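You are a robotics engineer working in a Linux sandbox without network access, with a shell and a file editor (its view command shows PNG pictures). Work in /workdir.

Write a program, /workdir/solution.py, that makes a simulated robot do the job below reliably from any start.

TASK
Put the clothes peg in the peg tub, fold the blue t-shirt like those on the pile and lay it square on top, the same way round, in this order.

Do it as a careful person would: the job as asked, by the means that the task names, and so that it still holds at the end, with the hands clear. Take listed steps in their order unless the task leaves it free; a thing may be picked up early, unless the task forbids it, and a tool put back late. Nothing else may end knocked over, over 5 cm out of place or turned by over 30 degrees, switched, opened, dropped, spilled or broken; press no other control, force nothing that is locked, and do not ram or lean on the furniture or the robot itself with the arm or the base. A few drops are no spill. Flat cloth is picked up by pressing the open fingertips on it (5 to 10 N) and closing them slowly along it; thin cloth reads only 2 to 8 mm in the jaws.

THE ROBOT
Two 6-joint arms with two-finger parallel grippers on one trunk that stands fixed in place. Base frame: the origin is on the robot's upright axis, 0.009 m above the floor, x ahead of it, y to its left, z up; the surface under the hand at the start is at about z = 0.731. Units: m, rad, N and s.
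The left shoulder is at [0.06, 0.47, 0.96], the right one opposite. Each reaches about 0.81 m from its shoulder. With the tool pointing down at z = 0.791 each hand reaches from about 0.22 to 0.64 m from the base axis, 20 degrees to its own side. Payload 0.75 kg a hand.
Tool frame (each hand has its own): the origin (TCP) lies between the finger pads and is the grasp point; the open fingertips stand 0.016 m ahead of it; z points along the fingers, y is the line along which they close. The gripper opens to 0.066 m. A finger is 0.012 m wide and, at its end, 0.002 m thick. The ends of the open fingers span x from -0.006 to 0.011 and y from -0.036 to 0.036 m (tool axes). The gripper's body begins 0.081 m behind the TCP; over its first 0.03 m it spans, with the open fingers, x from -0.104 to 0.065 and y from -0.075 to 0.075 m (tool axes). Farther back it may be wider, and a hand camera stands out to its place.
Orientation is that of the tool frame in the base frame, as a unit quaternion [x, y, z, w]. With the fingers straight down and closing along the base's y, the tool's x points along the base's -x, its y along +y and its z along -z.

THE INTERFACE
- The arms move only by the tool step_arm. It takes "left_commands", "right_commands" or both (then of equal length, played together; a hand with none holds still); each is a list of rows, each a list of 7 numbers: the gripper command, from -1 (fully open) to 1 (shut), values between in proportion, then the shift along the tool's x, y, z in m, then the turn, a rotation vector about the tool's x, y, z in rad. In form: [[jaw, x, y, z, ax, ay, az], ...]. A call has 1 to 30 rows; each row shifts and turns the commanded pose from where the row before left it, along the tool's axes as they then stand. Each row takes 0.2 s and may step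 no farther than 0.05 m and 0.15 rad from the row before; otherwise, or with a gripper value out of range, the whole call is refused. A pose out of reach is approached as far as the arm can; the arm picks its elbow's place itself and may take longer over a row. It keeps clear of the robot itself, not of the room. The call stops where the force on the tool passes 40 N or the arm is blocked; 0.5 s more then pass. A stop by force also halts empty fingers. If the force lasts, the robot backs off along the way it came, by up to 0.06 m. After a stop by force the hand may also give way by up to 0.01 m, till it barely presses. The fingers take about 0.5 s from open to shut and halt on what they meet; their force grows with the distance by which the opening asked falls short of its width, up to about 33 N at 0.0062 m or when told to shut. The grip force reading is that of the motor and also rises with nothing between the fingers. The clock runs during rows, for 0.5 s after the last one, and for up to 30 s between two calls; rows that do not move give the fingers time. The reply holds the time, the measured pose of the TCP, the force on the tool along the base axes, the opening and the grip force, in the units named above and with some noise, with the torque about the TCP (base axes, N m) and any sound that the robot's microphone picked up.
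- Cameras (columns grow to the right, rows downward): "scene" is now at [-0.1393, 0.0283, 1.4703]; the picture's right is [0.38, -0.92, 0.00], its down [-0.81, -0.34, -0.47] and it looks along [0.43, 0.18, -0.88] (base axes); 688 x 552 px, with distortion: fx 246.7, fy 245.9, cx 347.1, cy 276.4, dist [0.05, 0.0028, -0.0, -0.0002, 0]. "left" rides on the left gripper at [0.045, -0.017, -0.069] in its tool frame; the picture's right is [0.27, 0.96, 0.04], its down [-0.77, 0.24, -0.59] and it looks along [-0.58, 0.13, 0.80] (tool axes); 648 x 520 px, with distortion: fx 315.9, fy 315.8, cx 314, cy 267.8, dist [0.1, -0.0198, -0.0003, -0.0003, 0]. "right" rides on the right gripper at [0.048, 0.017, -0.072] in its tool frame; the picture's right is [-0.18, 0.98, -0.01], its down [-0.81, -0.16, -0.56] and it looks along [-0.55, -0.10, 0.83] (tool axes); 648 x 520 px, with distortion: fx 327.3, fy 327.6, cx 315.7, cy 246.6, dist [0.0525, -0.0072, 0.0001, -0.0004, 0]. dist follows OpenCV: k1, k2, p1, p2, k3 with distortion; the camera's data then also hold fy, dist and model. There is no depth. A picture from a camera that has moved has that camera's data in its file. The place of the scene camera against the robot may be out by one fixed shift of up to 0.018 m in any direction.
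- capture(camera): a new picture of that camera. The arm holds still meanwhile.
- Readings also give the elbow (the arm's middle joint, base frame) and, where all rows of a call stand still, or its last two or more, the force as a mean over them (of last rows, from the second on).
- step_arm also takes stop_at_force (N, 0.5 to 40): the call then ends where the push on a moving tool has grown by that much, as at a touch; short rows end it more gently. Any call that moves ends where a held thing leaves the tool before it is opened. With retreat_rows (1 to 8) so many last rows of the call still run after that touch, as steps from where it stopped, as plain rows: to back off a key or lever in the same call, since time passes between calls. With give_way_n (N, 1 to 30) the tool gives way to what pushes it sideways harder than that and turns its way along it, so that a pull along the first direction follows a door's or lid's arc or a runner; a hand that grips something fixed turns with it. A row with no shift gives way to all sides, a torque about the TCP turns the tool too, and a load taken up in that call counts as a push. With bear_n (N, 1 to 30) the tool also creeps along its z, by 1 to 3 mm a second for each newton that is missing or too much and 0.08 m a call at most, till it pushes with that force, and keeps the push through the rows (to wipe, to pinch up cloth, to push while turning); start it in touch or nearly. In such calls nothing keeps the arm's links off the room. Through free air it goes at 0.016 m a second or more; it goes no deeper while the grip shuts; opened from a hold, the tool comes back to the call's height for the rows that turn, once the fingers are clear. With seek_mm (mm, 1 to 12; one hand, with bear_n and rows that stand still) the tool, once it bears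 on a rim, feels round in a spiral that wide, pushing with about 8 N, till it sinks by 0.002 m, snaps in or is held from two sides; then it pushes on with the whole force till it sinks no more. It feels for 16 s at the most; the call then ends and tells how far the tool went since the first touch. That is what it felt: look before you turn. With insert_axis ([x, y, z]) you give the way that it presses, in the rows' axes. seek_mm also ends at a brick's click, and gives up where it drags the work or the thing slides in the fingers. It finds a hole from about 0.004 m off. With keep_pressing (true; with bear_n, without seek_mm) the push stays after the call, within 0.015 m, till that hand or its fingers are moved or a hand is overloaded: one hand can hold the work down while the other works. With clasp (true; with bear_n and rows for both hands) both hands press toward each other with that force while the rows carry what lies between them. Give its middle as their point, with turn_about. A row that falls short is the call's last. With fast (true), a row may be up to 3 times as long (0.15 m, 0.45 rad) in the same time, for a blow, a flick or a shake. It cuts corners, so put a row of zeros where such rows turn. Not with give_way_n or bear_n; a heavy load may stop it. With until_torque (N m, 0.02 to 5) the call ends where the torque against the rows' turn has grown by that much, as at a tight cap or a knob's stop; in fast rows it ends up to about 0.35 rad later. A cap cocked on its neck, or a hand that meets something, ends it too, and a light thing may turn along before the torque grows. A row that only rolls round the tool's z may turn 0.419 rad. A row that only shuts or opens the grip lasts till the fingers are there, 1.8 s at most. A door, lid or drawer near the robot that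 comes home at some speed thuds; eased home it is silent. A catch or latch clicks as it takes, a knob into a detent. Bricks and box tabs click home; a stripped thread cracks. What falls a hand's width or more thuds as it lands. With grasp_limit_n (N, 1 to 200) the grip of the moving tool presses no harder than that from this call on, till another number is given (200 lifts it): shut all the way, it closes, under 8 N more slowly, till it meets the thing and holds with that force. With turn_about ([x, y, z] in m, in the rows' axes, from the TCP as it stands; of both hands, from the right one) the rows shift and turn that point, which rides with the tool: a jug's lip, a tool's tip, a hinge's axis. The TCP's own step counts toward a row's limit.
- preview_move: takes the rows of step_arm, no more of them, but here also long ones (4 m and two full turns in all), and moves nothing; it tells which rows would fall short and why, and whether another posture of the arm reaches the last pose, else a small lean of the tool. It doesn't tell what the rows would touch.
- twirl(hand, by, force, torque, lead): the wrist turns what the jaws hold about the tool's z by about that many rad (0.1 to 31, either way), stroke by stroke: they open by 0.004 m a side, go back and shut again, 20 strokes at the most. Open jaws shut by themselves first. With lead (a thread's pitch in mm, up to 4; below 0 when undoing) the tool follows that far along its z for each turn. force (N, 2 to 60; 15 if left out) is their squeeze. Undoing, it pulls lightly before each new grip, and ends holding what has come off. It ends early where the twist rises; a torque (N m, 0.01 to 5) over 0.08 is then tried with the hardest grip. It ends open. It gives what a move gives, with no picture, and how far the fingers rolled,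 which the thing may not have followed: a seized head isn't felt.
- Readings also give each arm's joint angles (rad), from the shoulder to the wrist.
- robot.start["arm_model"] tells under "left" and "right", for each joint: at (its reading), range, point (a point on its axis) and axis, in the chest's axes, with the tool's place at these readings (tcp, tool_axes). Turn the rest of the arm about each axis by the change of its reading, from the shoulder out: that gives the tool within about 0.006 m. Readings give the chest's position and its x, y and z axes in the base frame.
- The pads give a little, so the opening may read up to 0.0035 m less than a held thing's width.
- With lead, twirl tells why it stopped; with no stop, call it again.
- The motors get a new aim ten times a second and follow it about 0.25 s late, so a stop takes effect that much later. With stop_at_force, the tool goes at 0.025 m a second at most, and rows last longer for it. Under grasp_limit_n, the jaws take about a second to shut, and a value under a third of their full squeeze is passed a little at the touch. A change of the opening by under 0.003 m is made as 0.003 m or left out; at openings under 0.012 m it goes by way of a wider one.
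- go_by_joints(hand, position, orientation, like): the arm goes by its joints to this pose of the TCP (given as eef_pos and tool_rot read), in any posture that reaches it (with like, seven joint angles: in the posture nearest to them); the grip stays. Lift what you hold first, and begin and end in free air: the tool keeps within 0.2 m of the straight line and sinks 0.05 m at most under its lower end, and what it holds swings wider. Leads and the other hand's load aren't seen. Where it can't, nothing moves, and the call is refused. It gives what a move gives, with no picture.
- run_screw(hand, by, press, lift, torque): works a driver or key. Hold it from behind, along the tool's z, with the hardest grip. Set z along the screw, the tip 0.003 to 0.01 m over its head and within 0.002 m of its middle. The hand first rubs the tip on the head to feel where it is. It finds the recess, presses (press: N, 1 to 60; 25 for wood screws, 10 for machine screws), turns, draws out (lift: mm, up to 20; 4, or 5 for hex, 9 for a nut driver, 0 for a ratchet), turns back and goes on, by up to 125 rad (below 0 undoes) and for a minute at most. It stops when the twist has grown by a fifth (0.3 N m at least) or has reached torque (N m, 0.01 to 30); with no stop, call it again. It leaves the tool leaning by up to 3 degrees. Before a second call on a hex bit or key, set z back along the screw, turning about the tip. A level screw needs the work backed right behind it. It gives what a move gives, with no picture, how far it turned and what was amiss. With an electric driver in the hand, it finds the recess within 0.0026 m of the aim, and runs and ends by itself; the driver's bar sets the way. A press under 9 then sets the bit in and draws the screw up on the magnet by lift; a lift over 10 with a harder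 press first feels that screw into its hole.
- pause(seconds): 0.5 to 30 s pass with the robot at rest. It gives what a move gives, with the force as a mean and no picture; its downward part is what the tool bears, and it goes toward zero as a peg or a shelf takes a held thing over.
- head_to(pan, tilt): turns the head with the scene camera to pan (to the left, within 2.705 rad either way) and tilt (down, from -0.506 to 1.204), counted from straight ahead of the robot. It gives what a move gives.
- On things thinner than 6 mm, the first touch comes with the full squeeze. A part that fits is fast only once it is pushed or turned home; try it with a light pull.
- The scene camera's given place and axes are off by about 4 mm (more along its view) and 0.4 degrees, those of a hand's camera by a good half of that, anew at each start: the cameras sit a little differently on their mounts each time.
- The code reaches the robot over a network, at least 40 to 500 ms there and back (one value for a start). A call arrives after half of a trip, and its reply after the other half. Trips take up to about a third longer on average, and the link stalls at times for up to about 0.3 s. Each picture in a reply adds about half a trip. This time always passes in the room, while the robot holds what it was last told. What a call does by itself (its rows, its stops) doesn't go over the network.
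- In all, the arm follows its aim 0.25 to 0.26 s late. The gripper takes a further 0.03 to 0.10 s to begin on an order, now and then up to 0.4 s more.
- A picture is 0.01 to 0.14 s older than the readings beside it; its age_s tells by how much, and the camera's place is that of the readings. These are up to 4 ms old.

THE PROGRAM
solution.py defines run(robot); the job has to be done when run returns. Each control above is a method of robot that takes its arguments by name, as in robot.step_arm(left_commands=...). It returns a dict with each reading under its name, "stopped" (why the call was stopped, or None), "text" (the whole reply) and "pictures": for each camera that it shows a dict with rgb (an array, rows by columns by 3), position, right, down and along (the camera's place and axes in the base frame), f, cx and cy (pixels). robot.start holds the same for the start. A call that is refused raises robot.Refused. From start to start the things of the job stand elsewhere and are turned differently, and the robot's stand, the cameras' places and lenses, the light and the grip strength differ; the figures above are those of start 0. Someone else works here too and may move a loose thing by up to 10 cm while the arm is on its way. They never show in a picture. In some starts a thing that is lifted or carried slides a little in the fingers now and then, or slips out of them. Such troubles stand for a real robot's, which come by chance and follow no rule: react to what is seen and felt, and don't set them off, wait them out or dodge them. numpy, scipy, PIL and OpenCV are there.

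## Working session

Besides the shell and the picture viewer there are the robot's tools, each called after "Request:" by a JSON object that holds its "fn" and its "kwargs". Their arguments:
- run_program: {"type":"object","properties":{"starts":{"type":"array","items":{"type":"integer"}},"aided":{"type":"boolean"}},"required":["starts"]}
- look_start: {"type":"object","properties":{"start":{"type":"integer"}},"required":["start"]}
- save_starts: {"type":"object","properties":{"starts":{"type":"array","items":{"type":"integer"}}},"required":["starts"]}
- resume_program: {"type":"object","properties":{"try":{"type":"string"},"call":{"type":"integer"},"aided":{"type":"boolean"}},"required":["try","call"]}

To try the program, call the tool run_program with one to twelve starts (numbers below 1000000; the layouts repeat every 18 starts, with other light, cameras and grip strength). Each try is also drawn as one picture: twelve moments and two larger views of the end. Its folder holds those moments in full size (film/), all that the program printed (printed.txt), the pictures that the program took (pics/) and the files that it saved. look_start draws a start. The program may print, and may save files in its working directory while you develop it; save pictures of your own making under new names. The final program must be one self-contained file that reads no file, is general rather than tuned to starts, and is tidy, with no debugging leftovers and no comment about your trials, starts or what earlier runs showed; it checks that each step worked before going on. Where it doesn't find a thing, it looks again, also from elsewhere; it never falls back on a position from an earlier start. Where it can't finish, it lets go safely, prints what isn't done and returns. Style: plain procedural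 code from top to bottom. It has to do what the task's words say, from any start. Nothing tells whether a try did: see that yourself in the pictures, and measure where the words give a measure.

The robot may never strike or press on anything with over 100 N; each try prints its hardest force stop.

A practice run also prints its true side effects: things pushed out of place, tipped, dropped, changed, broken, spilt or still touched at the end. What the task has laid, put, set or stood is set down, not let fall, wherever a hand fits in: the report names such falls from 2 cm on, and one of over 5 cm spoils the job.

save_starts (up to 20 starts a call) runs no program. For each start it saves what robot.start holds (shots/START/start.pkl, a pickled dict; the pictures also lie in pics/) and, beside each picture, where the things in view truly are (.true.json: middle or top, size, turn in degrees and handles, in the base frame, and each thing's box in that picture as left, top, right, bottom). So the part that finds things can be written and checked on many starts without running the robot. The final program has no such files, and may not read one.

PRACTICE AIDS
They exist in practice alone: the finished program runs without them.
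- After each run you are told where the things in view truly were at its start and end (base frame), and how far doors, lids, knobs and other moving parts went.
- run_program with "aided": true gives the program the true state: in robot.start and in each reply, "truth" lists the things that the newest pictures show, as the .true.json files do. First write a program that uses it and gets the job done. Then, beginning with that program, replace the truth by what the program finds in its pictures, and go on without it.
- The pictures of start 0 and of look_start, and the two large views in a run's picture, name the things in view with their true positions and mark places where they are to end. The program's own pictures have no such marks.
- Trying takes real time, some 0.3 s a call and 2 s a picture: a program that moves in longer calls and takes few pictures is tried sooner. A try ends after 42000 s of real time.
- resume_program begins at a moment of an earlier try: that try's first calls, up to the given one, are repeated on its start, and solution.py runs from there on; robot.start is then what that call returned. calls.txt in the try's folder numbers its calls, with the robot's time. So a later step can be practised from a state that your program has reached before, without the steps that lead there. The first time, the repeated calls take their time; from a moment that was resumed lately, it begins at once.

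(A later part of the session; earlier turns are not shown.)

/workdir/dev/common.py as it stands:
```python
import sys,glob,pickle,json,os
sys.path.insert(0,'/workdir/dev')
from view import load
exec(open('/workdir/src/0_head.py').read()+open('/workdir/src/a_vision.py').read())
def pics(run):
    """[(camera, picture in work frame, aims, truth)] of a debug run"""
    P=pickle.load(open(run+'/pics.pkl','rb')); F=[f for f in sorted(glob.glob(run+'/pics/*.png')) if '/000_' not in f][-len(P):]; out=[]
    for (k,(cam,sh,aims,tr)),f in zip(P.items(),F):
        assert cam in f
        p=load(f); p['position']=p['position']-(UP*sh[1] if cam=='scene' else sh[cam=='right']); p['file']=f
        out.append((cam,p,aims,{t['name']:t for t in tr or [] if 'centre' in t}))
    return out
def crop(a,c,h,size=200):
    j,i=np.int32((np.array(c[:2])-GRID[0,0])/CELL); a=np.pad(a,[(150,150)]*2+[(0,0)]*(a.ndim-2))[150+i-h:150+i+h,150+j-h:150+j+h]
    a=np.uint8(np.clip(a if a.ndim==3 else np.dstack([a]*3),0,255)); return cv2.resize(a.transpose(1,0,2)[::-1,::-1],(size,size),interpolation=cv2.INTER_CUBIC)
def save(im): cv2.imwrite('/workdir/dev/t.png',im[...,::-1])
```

```bash
cd /workdir; cat src/a_vision.py; ls runs | tail -30; cat dev/m.py
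```

```text
# ---------------------------------------------------------------- seeing

def top_view(picture, height):
    """The picture redrawn on the level plane at this height; columns run along x, rows along y."""
    rays = np.dstack([GRID, np.full(GRID.shape[:2], height)]) - picture["position"]
    depth = np.maximum(rays @ picture["along"], 1e-3)
    x, y = rays @ picture["right"] / depth, rays @ picture["down"] / depth
    radius2 = np.minimum(x * x + y * y, 3.5)
    gain = 1 + picture["dist"][0] * radius2 + picture["dist"][1] * radius2 ** 2
    columns = np.float32(x * gain * picture["f"] + picture["cx"])
    rows = np.float32(y * gain * picture["fy"] + picture["cy"])
    rgb = cv2.GaussianBlur(np.float32(picture["rgb"]), (0, 0), 0.5)
    return cv2.remap(rgb, columns, rows, cv2.INTER_LINEAR) + 1


def tint(view, more, less):
    """How far one colour channel outweighs another, from -1 to 1, whatever the brightness."""
    return (view[..., more] - view[..., less]) / (view[..., more] + view[..., less])


def sample(image, points):
    """Values of a top view's map at points in metres."""
    cells = (np.asarray(points) - GRID[0, 0]) / CELL
    return ndimage.map_coordinates(np.float32(image), [cells[..., 1], cells[..., 0]], order=1, mode="nearest")


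def within(point, radius):
    return np.linalg.norm(GRID - point[:2], axis=-1) < radius


def largest(mask):
    labels, count = ndimage.label(mask)
    return labels == 1 + np.argmax(np.bincount(labels.ravel())[1:]) if count else mask


def table_colour(view):
    bare = WORK_AREA & (tint(view, BLUE, RED) < 0.03) & (view.sum(-1) > 120)
    return np.median(view[bare], axis=0)


def shirt_mask(view):
    """Where the blue shirt lies, with its print."""
    blueness = tint(view, BLUE, RED)
    core = largest(ndimage.binary_opening((blueness > 0.12) & (view[..., BLUE] > 45), iterations=2))
    if core.sum() * CELL ** 2 < 0.008:
        return None
    half_covered = tint(np.median(view[core], axis=0) + table_colour(view), BLUE, RED)
    mask = ndimage.binary_dilation(core, iterations=3) & (blueness > half_covered)
    return ndimage.binary_fill_holes(mask)


def find_print(view, area):
    """The middle of the shirt's round orange print, from its border with the blue."""
    blueness = tint(view, BLUE, RED)
    reddish = (tint(view, RED, GREEN) > 0.1) | (view[..., RED] > 245)
    orange = (blueness < -0.2) & reddish & (view[..., RED] > 50) & area
    orange = largest(ndimage.binary_opening(orange, iterations=2))
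    rim = orange & ~ndimage.binary_erosion(orange) & ndimage.binary_dilation(blueness > 0.12, iterations=5)
    points = GRID[rim]
    if len(points) < 45:
        return None
    fit = optimize.least_squares(lambda c: np.linalg.norm(points - c[:2], axis=1) - c[2],
                                 [*points.mean(0), 0.04], loss="cauchy", f_scale=0.0015)
    return fit.x[:2] if 0.03 < fit.x[2] < 0.05 and np.median(np.abs(fit.fun)) < 0.002 else None


def on_shirt(shirt, points):
    """Table places of points given from the hem's middle: toward the collar, and to the left of that."""
    return shirt["hem"] + turned(np.asarray(points) * shirt["scale"], shirt["heading"])


def find_shirt(picture, half_outline):
    """Fits the outline of the flat or the halved t-shirt to the blue area."""
    mask = shirt_mask(top_view(picture, CLOTH))
    if mask is None:
        return None
    outside = (ndimage.distance_transform_edt(~mask) - ndimage.distance_transform_edt(mask)) * CELL
    corners = mirrored(half_outline)
    outline = np.vstack([np.linspace(a, b, int(np.linalg.norm(b - a) / 0.01) + 1, endpoint=False)
                         for a, b in zip(corners, corners[1:])])

    def as_shirt(values):
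        return {"hem": values[:2], "heading": values[2], "scale": values[3], "mask": mask, "outside": outside}

    def gaps(values):
        return np.append(sample(outside, on_shirt(as_shirt(values), outline)), 0.1 * (values[3] - 1))

    middle, units, fits = GRID[mask].mean(0), np.array([1, 1, 300, 3]), []
    along = (corners[:, 0].min() + corners[:, 0].max()) / 2 - 0.005
    for headings in np.arange(-44, 316, 4).reshape(6, -1):
        values = min((np.array([*(middle - along * direction(heading)), heading, 1]) for heading in headings),
                     key=lambda guess: np.abs(gaps(guess)).sum())
        for tolerance in (0.01, 0.003):
            fit = optimize.least_squares(lambda change: gaps(values + (change - 1) * units), np.ones(4),
                                         loss="cauchy", f_scale=tolerance, diff_step=5e-4, x_scale=0.01, max_nfev=30)
            values = values + (fit.x - 1) * units
        fits.append({**as_shirt(values), "match": np.mean(np.abs(fit.fun) < 0.006)})
    return max(fits, key=lambda shirt: shirt["match"])


def find_peg(view, area, sharpness=0.6):
    """A thin red thing of a peg's length: its middle and the heading of its long side."""
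    unseen = ndimage.binary_dilation(view.max(-1) <= 1)
    redness = np.where(unseen, 1, np.maximum(tint(view, RED, GREEN), -0.05) * (view[..., RED] > 40))
    redness = cv2.morphologyEx(redness, cv2.MORPH_TOPHAT, cv2.getStructuringElement(cv2.MORPH_ELLIPSE, (19, 19)))
    redness[unseen] = 0
    found = []
    for _ in range(5):
        peak = np.argmax(cv2.blur(redness, (3, 3)) * area)
        level, around = redness.flat[peak], within(GRID.reshape(-1, 2)[peak], 0.09)
        if level < 0.15:
            break
        labels, _ = ndimage.label(ndimage.binary_closing((redness > sharpness * level) & around, iterations=3))
        blob = labels == labels.flat[peak]
        area = area & ~ndimage.binary_dilation(blob, iterations=3)
        if blob.sum() < 100:
            continue
        heading = (heading_of(np.linalg.eigh(np.cov(GRID[blob].T))[1][:, 1]) + 90) % 180 - 90
        low, high = np.percentile(turned(GRID[blob], -heading), [0.5, 99.5], axis=0)
        length, width = high - low
        if 0.05 < length < 0.1 and 0.01 < width < 0.5 * length:
            found.append((level - 10 * abs(length - 0.072), heading, turned((low + high) / 2, heading)))
    if not found:
        return None
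    _, heading, middle = max(found, key=lambda entry: entry[0])
    return {"middle": middle, "heading": heading}


def draw_template(outline, foot_shift, wall_level):
    """How a thing shows in a top view at the height of its top, with the walls that face the camera."""
    half = int((np.linalg.norm(outline, axis=1).max() + np.linalg.norm(foot_shift) + 0.015) / CELL)
    top, foot = (np.int32(np.round(4 * (points / CELL + half) + 1.5)) for points in (outline, outline + foot_shift))
    fine = np.zeros((8 * half + 4, 8 * half + 4), np.float32)
    cv2.fillConvexPoly(fine, cv2.convexHull(np.vstack([top, foot])), wall_level)
    cv2.fillPoly(fine, [top], 1.0)
    template = cv2.resize(fine, None, fx=0.25, fy=0.25, interpolation=cv2.INTER_AREA)
    weight = cv2.dilate(np.float32(template > 0), cv2.getStructuringElement(cv2.MORPH_ELLIPSE, (15, 15)))
    return cv2.GaussianBlur(template, (0, 0), 1), weight


def find_shape(score, area, half_outline, headings, lens, wall_height=0.0, wall_level=0.0):
    """Where an outline best explains a score map; lens is the camera's place, its z counted from the thing's top."""
    outline = mirrored(half_outline)
    length, width = np.ptp(outline, axis=0)
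    inner, outer = (cv2.blur(score, (int(side / CELL),) * 2) for side in (0.8 * width, 1.7 * length))
    blobs = (inner - outer) * area
    padded = cv2.copyMakeBorder(score, 150, 150, 150, 150, cv2.BORDER_REPLICATE)

    def match(near, heading, scale, reach):
        foot_shift = (lens[:2] - near) * wall_height / (lens[2] + wall_height)
        template, weight = draw_template(turned(outline * scale, heading), foot_shift, wall_level)
        column, row = np.int32(np.round((near - GRID[0, 0]) / CELL)) + 150
        span = len(template) // 2 + reach
        window = padded[row - span:row + span + 1, column - span:column + span + 1]
        result = cv2.matchTemplate(window, template, cv2.TM_CCOEFF_NORMED, mask=weight)
        _, quality, _, cell = cv2.minMaxLoc(np.where(np.abs(result) <= 1, result, 0))
        middle = GRID[0, 0] + CELL * (np.array([column, row]) - 150 + cell - reach)
        return {"match": quality, "middle": middle, "heading": heading, "scale": scale}

    def best(shapes):
        return max(shapes, key=lambda shape: shape["match"])

    shapes = []
    for _ in range(3):
        near = GRID.reshape(-1, 2)[np.argmax(blobs)]
        blobs = blobs * ~within(near, width)
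        shapes += [match(near, heading, (1, 1), 15) for heading in headings]
    shape = best(shapes)
    for step in (3, 1):
        shape = best(match(shape["middle"], shape["heading"] + step * k, shape["scale"], 3) for k in range(-3, 4))
        shape = best(match(shape["middle"], shape["heading"], (along, across), 3)
                     for along in (0.96, 1, 1.04) for across in (0.96, 1, 1.04))
    return shape


def find_tub(picture, area=WORK_AREA, wall_height=TUB_HEIGHT):
    view = top_view(picture, TUB_HEIGHT)
    blueness = tint(view, BLUE, RED)
    paleness = np.clip(blueness - tint(table_colour(view), BLUE, RED), -0.03, 0.35)
    dark = view.sum(-1) < 0.33 * table_colour(view).sum()
    paleness[dark | ndimage.binary_dilation(blueness > 0.15, iterations=4)] = 0
    red = ndimage.binary_dilation(tint(view, RED, GREEN) > tint(table_colour(view), RED, GREEN) + 0.08, iterations=4)
    paleness[red] = ndimage.grey_closing(paleness, size=19)[red]
    lens = picture["position"] - UP * TUB_HEIGHT
    tub = find_shape(paleness, area, TUB_OUTLINE, range(-90, 90, 10), lens, wall_height, 0.55)
    return tub if tub["match"] > 0.72 else None


def find_pile(picture):
    """The pile's yellow top shirt, heading away to its collar; on a yellowish table its brightness has to help."""
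    view = top_view(picture, PILE_HEIGHT - 0.006)
    yellowness = tint(view, GREEN, BLUE) - tint(table_colour(view), GREEN, BLUE)
    brightness = np.log(view / table_colour(view))[..., RED]
    best, to_beat = None, 0.65
    for share in (0, 0.12, 0.3):
        score = np.clip(yellowness + share * brightness, 0, 0.5)
        pile = find_shape(score, WORK_AREA, PILE_OUTLINE, range(-180, 180, 6), picture["position"])
        if pile["match"] > to_beat and abs(pile["heading"]) < 60:
            best, to_beat = pile, pile["match"]
        if to_beat > 0.9:
            break
    return best


def find_packet(picture):
    """Where the folded blue shirt lies on top of the pile."""
    mask = shirt_mask(top_view(picture, PACKET_HEIGHT))
    if mask is None:
        return None
    return cv2.fillConvexPoly(np.uint8(mask), cv2.convexHull(cv2.findNonZero(np.uint8(mask))), 1) > 0


def find_covered_pile(picture, pile, packet):
    """Where the pile lies now, from how the folded shirt on it has moved since both were seen."""
    moved = find_packet(picture)
    if moved is None:
        return None
    before, now = GRID[packet].mean(0), GRID[moved].mean(0)
    turn = max(range(-40, 41), key=lambda angle: sample(moved, now + turned(GRID[packet] - before, angle)).sum())
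    return {"middle": now + turned(pile["middle"] - before, turn), "heading": pile["heading"] + turn}

029_start332
029_start333
029_start334
029_start338
029_start339
029_start341
030_start341
030_start342
030_start343
030_start345
030_start347
030_start349
030_start350
030_start352
030_start353
030_start354
030_start355
030_start356
031_start341
031_start352
031_start356
031_start357
031_start358
031_start362
031_start363
031_start364
031_start365
031_start366
031_start369
031_start370
"""m.py RUNPREFIX.. : packet outline in the pile's frame right after the lay"""
exec(open('/workdir/dev/common.py').read())
import ast
S=int(os.environ.get('S',220)); ims=[]; D=[]
for run in sorted(sum([glob.glob('/workdir/runs/'+a+'*') for a in sys.argv[1:]],[])):
    if not os.path.exists(run+'/laid.pkl'): print(run,'no lay'); continue
    P=pics(run); K=list(pickle.load(open(run+'/pics.pkl','rb'))); b,_,(home,pile)=pickle.load(open(run+'/laid.pkl','rb'))
    p=[p for k,p in zip(K,P) if p[0]=='scene' and k>b][0]
    v=top_view(p[1],.058); m=shirt_mask(v); m=ndimage.binary_fill_holes(m|ndimage.binary_dilation(find_packet(p[1])&(tint(v,RED,GREEN)>.12),iterations=2)&find_packet(p[1])); q=turned(GRID[m]-pile['middle'],-pile['heading'])*1000
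    L=open(run+'/log.txt').read(); var=re.search('variant (.*)',L)[1]; top=re.search('TRUE laid.*top (.*)',L); top=int(top[1]) if top else 0
    ed=lambda ax,c:(lambda z:(z.min(),z.max()) if len(z) else (0,0))(q[abs(q[:,ax]-c)<8,1-ax])
    sides=np.array([ed(0,c) for c in(-80,-10,65)]); ends=np.array([ed(1,c) for c in(-50,0,60)])
    fill=len(q)*4/np.prod(cv2.minAreaRect(np.float32(q))[1]); pr=find_print(top_view(p[1],.07),ndimage.binary_dilation(m))
    o=(tint(v,RED,BLUE)>.25)&m; pr=turned(GRID[o].mean(0)-pile['middle'],-pile['heading'])*1000
    row=np.r_[sides[:,0],sides[:,1],ends[:,0],ends[:,1],pr,fill*100,top]; D.append((run,var,row)); r=np.int32(row.round())
    print(run.split('start')[-1],'R',r[:3],'L',r[3:6],'N',r[6:9],'F',r[9:12],'pr',r[12:14],'fill',r[14],'top',top,'neck',(re.search(r'TRUE laid.*neck (.*?\])',L) or '  ')[1],''.join('0+-'[u] for u in ast.literal_eval(re.search(r"'U': (.*?\])",var)[1])) if "'U'" in var else '')
    g=np.linspace(.15,-.15,S); pts=pile['middle']+turned(np.stack(np.meshgrid(g,g,indexing='ij'),-1),pile['heading'])
    im=np.uint8(np.clip(np.dstack([sample(v[...,c],pts) for c in range(3)]),0,255)); f=lambda x:int((.15-x)/.3*S)
    cv2.rectangle(im,(f(.0945),f(.1145)),(f(-.0945),f(-.1145)),(255,255,255),1); cv2.putText(im,run.split('start')[-1]+' %d'%top,(4,16),0,.55,(255,255,255),2); ims.append(im)
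A=np.array([d[2] for d in D]); print('mean',np.int32(A.mean(0).round()),'\nsd  ',np.int32(A.std(0).round())); pickle.dump(D,open('/tmp/m.pkl','wb'))
C=int(os.environ.get('C',6)); ims+=[0*ims[0]]*(-len(ims)%C); save(np.vstack([np.hstack(ims[i:i+C]) for i in range(0,len(ims),C)]))
```

```bash
cd /workdir; python3 dev/m.py 031; cat dev/g.sh; bash dev/g.sh 031; nproc; free -g | head -2; python3 -c "import mujoco" 
```

```text
341 R [ -93 -100 -101] L [70 78 82] N [ -37 -103 -103] F [105  99 101] pr [-2147483648 -2147483648] fill 68 top 43 neck [103, 6] ++
352 R [ -92  -98 -100] L [79 85 83] N [-135 -119 -108] F [94 93 97] pr [-43 -15] fill 86 top 42 neck [97, -28] +-
356 R [-105  -98  -95] L [87 80 91] N [-105 -108 -111] F [115 110 105] pr [-33 -18] fill 91 top 48 neck [116, -10] -+
357 R [-74 -88 -99] L [89 91 88] N [ -99 -101 -105] F [112 103 110] pr [-30  -3] fill 87 top 44 neck [111, 6] ++
358 R [-93 -98 -99] L [80 85 87] N [-112 -114 -110] F [116 111 102] pr [-23 -21] fill 93 top 46 neck [105, -12] +-
362 R [ -72  -86 -102] L [94 94 86] N [ -88  -96 -110] F [108 110 110] pr [-21  -3] fill 86 top 63 neck [106, 2] -+
363 R [ -95 -101 -104] L [91 93 84] N [-111 -109 -116] F [115 105 118] pr [-34  -6] fill 89 top 53 neck [111, -3] ++
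364 R [-91 -86 -85] L [124 114  99] N [-137 -134 -129] F [83 94 97] pr [-50  18] fill 87 top 48 neck [87, 101] +-
365 R [-90 -98 -98] L [89 91 86] N [-106 -112 -118] F [109 106 102] pr [-23  -6] fill 90 top 54 neck [106, -4] -+
/workdir/runs/031_start366 no lay
369 R [ -73 -101 -105] L [ 92 101 106] N [-90 -90 -91] F [112 107 112] pr [-22  -1] fill 89 top 69 neck [119, 1] +-
370 R [-102  -99 -100] L [85 97 94] N [ -97 -100  -97] F [ 98 100 108] pr [-36   9] fill 89 top 58 neck [106, -13] -+
mean [        -89         -96         -99          89          92          90
        -101        -108        -109         106         104         106
 -2147483648 -2147483648          87          52] 
sd   [         11           6           5          13          10           7
          25          12          10          10           6           6
 -2147483648 -2147483648           6           8]
for d in runs/$1*; do echo -n "${d##*start} "; sed -n '/mark half/,$p' $d/log.txt | grep -E ' (raise|carry) ' | sed -E 's/ *[0-9]+ (..).* t *[0-9]+ (.) .* w /\2/' | tr '\n' ' ' | awk '{printf "%s %s > %s %s ", $1,$2,$(NF-1),$NF}'; grep '^lag' $d/log.txt | awk '{printf "%s/%s ",$2,$3}'; echo; done
341 l7.2 r7.2 > l6.8 r6.8 6/3 9/6 12/13 12/21 9/9 10/7 13/10 
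352 l7.5 r7.0 > l7.0 r7.0 6/8 8/11 9/11 9/13 9/12 9/10 10/11 
356 l6.7 r6.4 > l6.2 r6.0 6/9 7/10 9/15 8/20 6/11 6/9 8/11 
357 l6.0 r6.8 > l5.7 r6.2 6/7 8/8 10/11 11/14 10/13 10/13 10/13 
358 l6.4 r6.8 > l6.4 r6.4 6/6 8/8 10/9 11/10 13/13 13/13 13/13 
362 l7.1 r6.9 > l6.9 r6.7 6/11 7/11 7/11 8/11 9/14 8/12 9/13 
363 l6.5 r7.0 > l6.1 r6.9 6/3 9/5 12/10 13/15 13/11 13/9 14/10 
364 l6.5 r5.8 > l6.1 r4.3 6/7 8/7 10/7 12/12 12/13 13/12 13/11 
365 l6.9 r6.9 > l6.6 r6.3 6/6 9/7 11/13 11/20 8/11 9/8 11/9 
366 
369 l5.7 r6.2 > l6.2 r6.2 6/9 8/9 9/12 10/17 8/12 9/9 10/11 
370 l6.0 r5.1 > l5.7 r6.9 6/10 7/12 7/13 8/14 7/13 7/11 8/10 
2
               total        used        free      shared  buff/cache   available
Mem:               3           0           3           0           0           3/workdir/dev/m.py:14: RuntimeWarning: Mean of empty slice.
  o=(tint(v,RED,BLUE)>.25)&m; pr=turned(GRID[o].mean(0)-pile['middle'],-pile['heading'])*1000
numpy/_core/_methods.py:136: RuntimeWarning: invalid value encountered in divide
  ret = um.true_divide(
/workdir/dev/m.py:15: RuntimeWarning: invalid value encountered in cast
  row=np.r_[sides[:,0],sides[:,1],ends[:,0],ends[:,1],pr,fill*100,top]; D.append((run,var,row)); r=np.int32(row.round())
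/workdir/dev/m.py:20: RuntimeWarning: invalid value encountered in cast
  A=np.array([d[2] for d in D]); print('mean',np.int32(A.mean(0).round()),'\nsd  ',np.int32(A.std(0).round())); pickle.dump(D,open('/tmp/m.pkl','wb'))
```

View /workdir/dev/t.png

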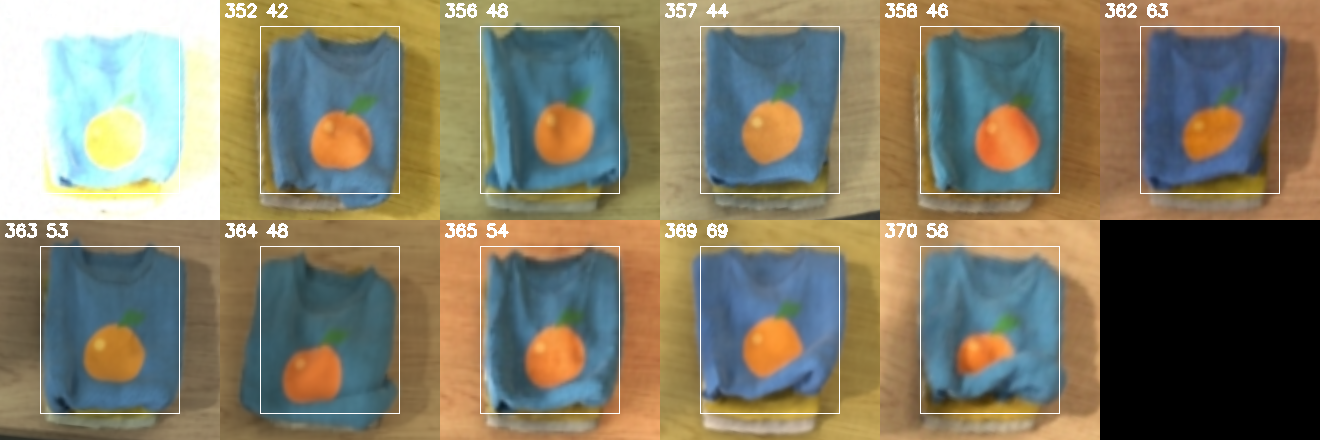

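```bash
cd /workdir; python3 -c "import mujoco; print(mujoco.__version__)"; cat dev/cu.py dev/hd.py dev/h.py dev/b.py
```

```text
3.10.0
import sys,glob,cv2,numpy as np,os
S=int(os.environ.get('S',260)); ims=[]
for run in sorted(sum([glob.glob('/workdir/runs/'+a+'*') for a in sys.argv[1:]],[])):
    if not os.path.exists(run+'/laid.pkl'): continue
    for c in os.environ.get('K','left right').split():
        im=cv2.imread(sorted(glob.glob(f'{run}/pics/*_{c}.png'))[-1])[::-1,::-1]; im=cv2.resize(im[190:],(S,S//2),interpolation=cv2.INTER_AREA); cv2.putText(im,run.split('start')[-1]+c[0],(4,16),0,.55,(255,255,255),2); ims.append(im)
C=int(os.environ.get('C',6)); ims+=[0*ims[0]]*(-len(ims)%C)
cv2.imwrite('/workdir/dev/t.png',np.vstack([np.hstack(ims[i:i+C]) for i in range(0,len(ims),C)]))
"""hd.py RUNPREFIX.. : packet while still held"""
exec(open('/workdir/dev/common.py').read())
S=int(os.environ.get('S',260)); ims=[]
for run in sorted(sum([glob.glob('/workdir/runs/'+a+'*') for a in sys.argv[1:]],[])):
    if not os.path.exists(run+'/laid.pkl'): continue
    P=pics(run); K=list(pickle.load(open(run+'/pics.pkl','rb'))); b,_,(home,pile)=pickle.load(open(run+'/laid.pkl','rb'))
    p=[p for k,p in zip(K,P) if p[0]=='scene' and k<b][-1]
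    v=top_view(p[1],.058); R=.2
    g=np.linspace(R,-R,S); pts=pile['middle']+turned(np.stack(np.meshgrid(g,g,indexing='ij'),-1),pile['heading'])
    im=np.uint8(np.clip(np.dstack([sample(v[...,c],pts) for c in range(3)]),0,255)); f=lambda x:int((R-x)/2/R*S)
    cv2.rectangle(im,(f(.0945),f(.1145)),(f(-.0945),f(-.1145)),(255,255,255),1); cv2.putText(im,run.split('start')[-1],(4,16),0,.55,(255,255,255),2); ims.append(im)
C=int(os.environ.get('C',6)); ims+=[0*ims[0]]*(-len(ims)%C); save(np.vstack([np.hstack(ims[i:i+C]) for i in range(0,len(ims),C)]))
"""h.py RUNPREFIX.. : halved shirt with pinch points, and the held view"""
exec(open('/workdir/dev/common.py').read())
S=int(os.environ.get('S',220)); ims=[]
for run in sorted(sum([glob.glob('/workdir/runs/'+a+'*') for a in sys.argv[1:]],[])):
    if not os.path.exists(run+'/half.pkl'): continue
    P=pics(run); K=list(pickle.load(open(run+'/pics.pkl','rb'))); a=pickle.load(open(run+'/half.pkl','rb'))[0]
    p=[p for k,p in zip(K,P) if p[0]=='scene' and k>a][0]; v=top_view(p[1],.003); s=find_shirt(p[1],HALVED_OUTLINE); c=GRID[s['mask']].mean(0)
    im=np.ascontiguousarray(crop(v,c,120,S)); f=lambda q:np.int32((c-q)[...,::-1]/.48*S+S/2)
    cv2.polylines(im,[f(on_shirt(s,mirrored(HALVED_OUTLINE)))],True,(255,255,255))
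    for q in f(on_shirt(s,SIDE_FOLD_GRIPS)): cv2.circle(im,tuple(int(x) for x in q),2,(255,0,0),-1)
    cv2.putText(im,run.split('start')[-1]+' %.2f %.2f'%(s['match'],s['scale']),(4,16),0,.5,(255,255,255),2); ims.append(im)
C=int(os.environ.get('C',6)); ims+=[0*ims[0]]*(-len(ims)%C); save(np.vstack([np.hstack(ims[i:i+C]) for i in range(0,len(ims),C)]))
"""b.py [final] | [exp.py [RUNDIR MARK]] : src/* -> solution.py"""
import sys,glob,re,pickle
a=sys.argv[1:]; s=''.join(open(f).read() for f in sorted(glob.glob('/workdir/src/[0a-y]_*.py')))
if a==['final']:
    s=''.join(l for l in s.splitlines(True) if '#DBG' not in l)
else:
    st=open(f'{a[1]}/{a[2]}.pkl','rb').read() if len(a)>2 else None
    if st: print('resume at call',pickle.loads(st)[0])
    s+=open('/workdir/src/z_debug.py').read()+'\nVARIANTS={}\nSTATE=%r\n'%st+(open(a[0]).read() if a else '')
open('/workdir/solution.py','w').write(s); compile(s,'solution.py','exec')
```

```bash
cd /workdir; for s in 357 358 363; do grep -E '^(mark|end wall)' runs/031_start$s/log.txt | tr '\n' ' '; echo; done; cut -c1-150 runs/031_start366/log.txt | head -50; grep -h ' peg  ' runs/03[01]*/log.txt | cut -c1-100
```

```text
mark peg 61 t 99.2 wall 242 mark half 106 t 144.9 wall 654 mark laid 130 t 260.8 wall 1242 end wall 1432 
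mark peg 64 t 91.8 wall 211 mark half 130 t 138.1 wall 642 mark laid 154 t 259.5 wall 1101 end wall 1295 
mark peg 59 t 95.0 wall 243 mark half 107 t 142.2 wall 651 mark laid 131 t 243.4 wall 1128 end wall 1333 
variant {'U': [1, 1], 'SIDE_FOLD_FORCE': 14.0, 'SIDE_FOLD_GRIPS': ((0.388, 0.092), (0.241, 0.094))}
 12 press  t 14 r [388, 18, -3] e [-1, -1, -2] ln10 Fz 5.6 mx0.13 w 66.0 6/0.5 7/-0.7 4/-0.2 6/-0.4
cal right 0.7348 [0.392 0.019] [0.406 0.021]
 29 press  t 32 l [396, 19, -6] e [0, -1, 0] ln12 Fz 5.7 mx-0.08 w 65.8 3/0.2 6/0.7 4/0.3 6/0.7 6/0.6 6/0.5 5/0.5 4/0.5 5/0.3
cal left 0.7321 [0.395 0.02 ] [0.409 0.024]
inside None [4, 12]
peg right [ 0.529 -0.205  0.045  8.208  0.     0.   ] {'middle': array([ 0.54 , -0.208]), 'heading': np.float64(9.523920114014174)}
 44 peg    t 51 r [544, -210, 6] e [4, -1, 1] ln0 Fz 0.0 mx0.01 w 16.3
 45 peg up t 52 r [543, -210, 71] e [2, -2, -4] ln0 Fz -0.4 mx-0.00 w 16.3
peg left [  0.465  -0.002   0.045 -93.355  -0.878 -14.974] {'middle': array([0.466, 0.012]), 'heading': np.float64(79.30606158615907)}
peg left [   0.466    0.012    0.045 -100.694   -2.598  -13.757] {'middle': array([0.465, 0.017]), 'heading': np.float64(79.78927492580675)}
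 58 peg    t 70 l [465, 14, 14] e [0, -2, 6] ln11 Fz 0.7 mx-0.01 w 3.3
 59 peg up t 71 l [463, 15, 76] e [-2, -2, -2] ln12 Fz -1.0 mx0.02 w 3.3
    ! drawn in right [ 0.607  0.115  0.162 12.398  0.     0.   ]
    ! drawn in right [ 0.622  0.151  0.157 13.127  0.     0.   ]
    ! drawn in right [ 0.636  0.188  0.151 13.856  0.     0.   ]
    ! drawn in right [ 0.651  0.225  0.146 14.586  0.     0.   ]
    ! drawn in right [ 0.665  0.262  0.141 15.315  0.     0.   ]
    ! drawn in right [ 0.68   0.298  0.136 16.044  0.     0.   ]
    ! drawn in right [ 0.694  0.335  0.131 16.773  0.     0.   ]
    ! drawn in right [ 0.709  0.372  0.126 17.503  0.     0.   ]
    ! drawn in right [ 0.723  0.409  0.12  18.232  0.     0.   ]
    ! drawn in right [ 0.738  0.445  0.115 18.961  0.     0.   ]
    ! drawn in right [ 0.752  0.482  0.11  19.69   0.     0.   ]
    ! drawn in right [ 0.723  0.409  0.12  18.232  0.     0.   ]
    ! drawn in right [ 0.723  0.409  0.12  18.232  0.     0.   ]
    ! 64 right hand short: row 7 (row 7: joint 2 at its end (1 is at the shoulder); short by 0.036 m and 0.122 rad)
    ! drawn in right [ 0.723  0.409  0.12  18.232  0.     0.   ]
 64 !      t 83 r [537, 153, 118] e [-186, -256, -2] ln0 Fz 0.5 mx-0.01 w 66.0
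    ! drawn in right [ 0.738  0.445  0.115 18.961  0.     0.   ]
    ! drawn in right [ 0.752  0.482  0.11  19.69   0.     0.   ]
    ! drawn in right [ 0.738  0.445  0.115 18.961  0.     0.   ]
    ! drawn in right [ 0.738  0.445  0.115 18.961  0.     0.   ]
    ! 65 right hand short: row 1 (row 1: joint 2 at its end (1 is at the shoulder); short by 0.044 m and 0.14 rad)
    ! drawn in right [ 0.738  0.445  0.115 18.961  0.     0.   ]
 65 !      t 84 r [537, 153, 118] e [-201, -293, 3] ln0 Fz 0.4 mx-0.02 w 66.0
    ! drawn in right [ 0.752  0.482  0.11  19.69   0.     0.   ]
    ! drawn in right [ 0.752  0.482  0.11  19.69   0.     0.   ]
    ! drawn in right [ 0.752  0.482  0.11  19.69   0.     0.   ]
    ! 66 right hand short: row 1 (row 1: joint 2 at its end (1 is at the shoulder); short by 0.049 m and 0.157 rad)
    ! drawn in right [ 0.752  0.482  0.11  19.69   0.     0.   ]
 66 !      t 84 r [537, 153, 118] e [-215, -330, 8] ln0 Fz 0.5 mx-0.01 w 66.0
    ! drawn in right [ 0.752  0.482  0.078 19.69   0.     0.   ]
    ! drawn in right [ 0.752  0.482  0.045 19.69   0.     0.   ]
    ! drawn in right [ 0.752  0.482  0.078 19.69   0.     0.   ]
    ! drawn in right [ 0.752  0.482  0.078 19.69   0.     0.   ]
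    ! 67 right hand short: row 1 (row 1: joint 2 at its end (1 is at the shoulder); short by 0.044 m and 0.122 rad)
    ! drawn in right [ 0.752  0.482  0.078 19.69   0.     0.   ]
 67 !      t 85 r [536, 153, 119] e [-216, -329, 41] ln0 Fz 0.8 mx-0.05 w 66.0
    ! drawn in right [ 0.752  0.482  0.045 19.69   0.     0.   ]
 55 peg    t 71 r [576, -205, 3] e [1, -3, -2] ln0 Fz 4.5 mx0.07 w 16.4
 67 peg    t 89 l [465, 12, 6] e [0, -1, -2] ln8 Fz 0.1 mx0.03 w 17.6
206 peg    t299 r [567, -113, 4] e [1, 1, -1] ln10 Fz 1.1 mx-0.01 w 16.4
218 peg    t315 l [457, 9, 0] e [-3, 1, -8] ln8 Fz 6.5 mx0.02 w 18.0
323 peg    t471 l [336, -24, 7] e [-1, 1, -1] ln0 Fz 0.4 mx0.03 w 17.6
461 peg    t673 r [581, -87, 5] e [-2, 1, -3] ln19 Fz 8.8 mx0.01 w 17.2
473 peg    t691 l [456, 6, 0] e [0, 1, -8] ln7 Fz 2.2 mx0.01 w 15.2
 34 peg    t 45 r [479, -152, 6] e [3, -1, 1] ln0 Fz 0.5 mx0.02 w 14.6
 46 peg    t 63 l [412, -12, 10] e [2, -3, 2] ln0 Fz 0.2 mx0.03 w 15.5
 35 peg    t 48 r [640, -116, 8] e [3, -1, 3] ln29 Fz 1.1 mx-0.00 w 15.0
 47 peg    t 68 l [392, 5, 2] e [-2, 3, -6] ln0 Fz 2.2 mx-0.05 w 16.3
 38 peg    t 50 r [479, -150, 8] e [5, -1, 3] ln0 Fz 3.3 mx0.08 w 17.1
 50 peg    t 70 l [424, -25, 7] e [0, 0, -1] ln9 Fz 1.1 mx-0.03 w 17.1
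 35 peg    t 46 r [422, -195, 3] e [1, 1, -2] ln0 Fz 3.1 mx-0.04 w 14.8
 47 peg    t 65 l [454, 1, 12] e [2, -4, 4] ln9 Fz 0.7 mx-0.04 w 15.7
 40 peg    t 48 r [516, -111, 1] e [-3, -7, -4] ln3 Fz 1.3 mx0.04 w 15.3
 52 peg    t 66 l [398, 5, 7] e [-2, 0, -1] ln0 Fz 0.7 mx-0.04 w 15.5
 39 peg    t 51 r [543, -222, 4] e [0, -2, -1] ln0 Fz 2.8 mx0.08 w 14.8
 51 peg    t 71 l [436, 4, 11] e [0, -3, 3] ln3 Fz 0.3 mx0.01 w 15.6
 35 peg    t 45 r [485, -150, 6] e [2, -1, 1] ln0 Fz 1.3 mx0.05 w 16.5
 47 peg    t 64 l [392, -32, 5] e [0, 0, -3] ln6 Fz 1.3 mx-0.00 w 16.5
 32 peg    t 52 r [561, -242, 3] e [0, 0, -2] ln0 Fz 1.5 mx-0.01 w 16.5
 44 peg    t 74 l [457, 7, 7] e [0, 0, -1] ln8 Fz 2.1 mx-0.03 w 18.1
 33 peg    t 51 r [452, -145, 5] e [3, -2, 0] ln0 Fz 0.4 mx-0.02 w 17.1
 45 peg    t 72 l [429, -19, 7] e [-1, 0, -1] ln8 Fz 1.4 mx-0.03 w 17.4
 42 peg    t 57 r [542, -187, 2] e [-3, -4, -3] ln0 Fz 2.6 mx-0.01 w 15.0
 54 peg    t 77 l [419, -24, 9] e [2, -1, 1] ln5 Fz 0.6 mx-0.01 w 15.9
 39 peg    t 51 r [493, -260, 5] e [3, 2, 0] ln0 Fz 2.7 mx0.04 w 16.6
 51 peg    t 71 l [464, 1, 4] e [-2, 1, -4] ln13 Fz 1.1 mx0.00 w 17.7
 55 peg    t 72 r [574, -206, 0] e [0, -3, -5] ln0 Fz 4.7 mx-0.06 w 16.0
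 67 peg    t 90 l [461, 13, 7] e [-1, -2, -1] ln7 Fz -0.8 mx0.01 w 17.6
 34 peg    t 45 r [484, -149, 5] e [1, 0, 0] ln0 Fz 1.1 mx0.08 w 16.2
 46 peg    t 64 l [418, -27, 5] e [1, 0, -3] ln9 Fz 1.4 mx-0.01 w 16.8
 38 peg    t 50 r [492, -261, 6] e [2, 1, 1] ln0 Fz 0.5 mx0.01 w 16.8
 50 peg    t 70 l [465, 2, 6] e [-3, 1, -2] ln14 Fz 1.0 mx-0.03 w 17.5
 36 peg    t 56 r [467, -192, 6] e [2, 3, 1] ln0 Fz 2.3 mx0.03 w 15.6
 48 peg    t 78 l [434, -2, 8] e [2, -1, 0] ln8 Fz 2.4 mx-0.04 w 16.9
 39 peg    t 52 r [561, -143, 5] e [0, 2, 0] ln3 Fz 1.5 mx-0.03 w 16.4
 51 peg    t 71 l [397, -64, 6] e [0, -1, -2] ln11 Fz 1.6 mx-0.06 w 16.4
 38 peg    t 46 r [545, -135, 4] e [3, -2, -1] ln1 Fz 2.4 mx-0.02 w 16.8
 50 peg    t 65 l [424, -36, 4] e [0, 2, -4] ln14 Fz 1.9 mx0.02 w 16.8
 34 peg    t 52 r [487, -145, 4] e [2, -2, -1] ln0 Fz 1.0 mx-0.02 w 16.3
 46 peg    t 74 l [417, -29, 6] e [-2, 0, -2] ln7 Fz 3.1 mx-0.01 w 17.3
 37 peg    t 52 r [584, -194, 5] e [0, -1, 0] ln2 Fz 7.1 mx-0.06 w 14.0
 49 peg    t 72 l [435, -17, 10] e [3, -3, 2] ln9 Fz -0.9 mx0.02 w 15.5
 36 peg    t 45 r [432, -187, 3] e [1, 1, -2] ln0 Fz 3.7 mx0.04 w 15.0
 48 peg    t 64 l [450, -9, 3] e [-2, 3, -5] ln16 Fz 1.2 mx-0.03 w 16.8
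 44 peg    t 51 r [544, -210, 6] e [4, -1, 1] ln0 Fz 0.0 mx0.01 w 16.3
 58 peg    t 70 l [465, 14, 14] e [0, -2, 6] ln11 Fz 0.7 mx-0.01 w 3.3
 85 peg    t100 r [537, 152, 118] e [-332, -495, 113] ln0 Fz 0.4 mx0.01 w 0.0
 38 peg    t 49 r [438, -161, 2] e [-2, -1, -3] ln0 Fz 1.8 mx0.07 w 14.7
 50 peg    t 67 l [423, 0, 2] e [-1, 1, -6] ln8 Fz 1.1 mx0.00 w 15.4
 35 peg    t 54 r [485, -155, 4] e [1, -3, -1] ln0 Fz 1.7 mx0.05 w 16.6
 47 peg    t 76 l [427, -35, 8] e [2, -3, 0] ln11 Fz 0.7 mx0.01 w 16.1
```

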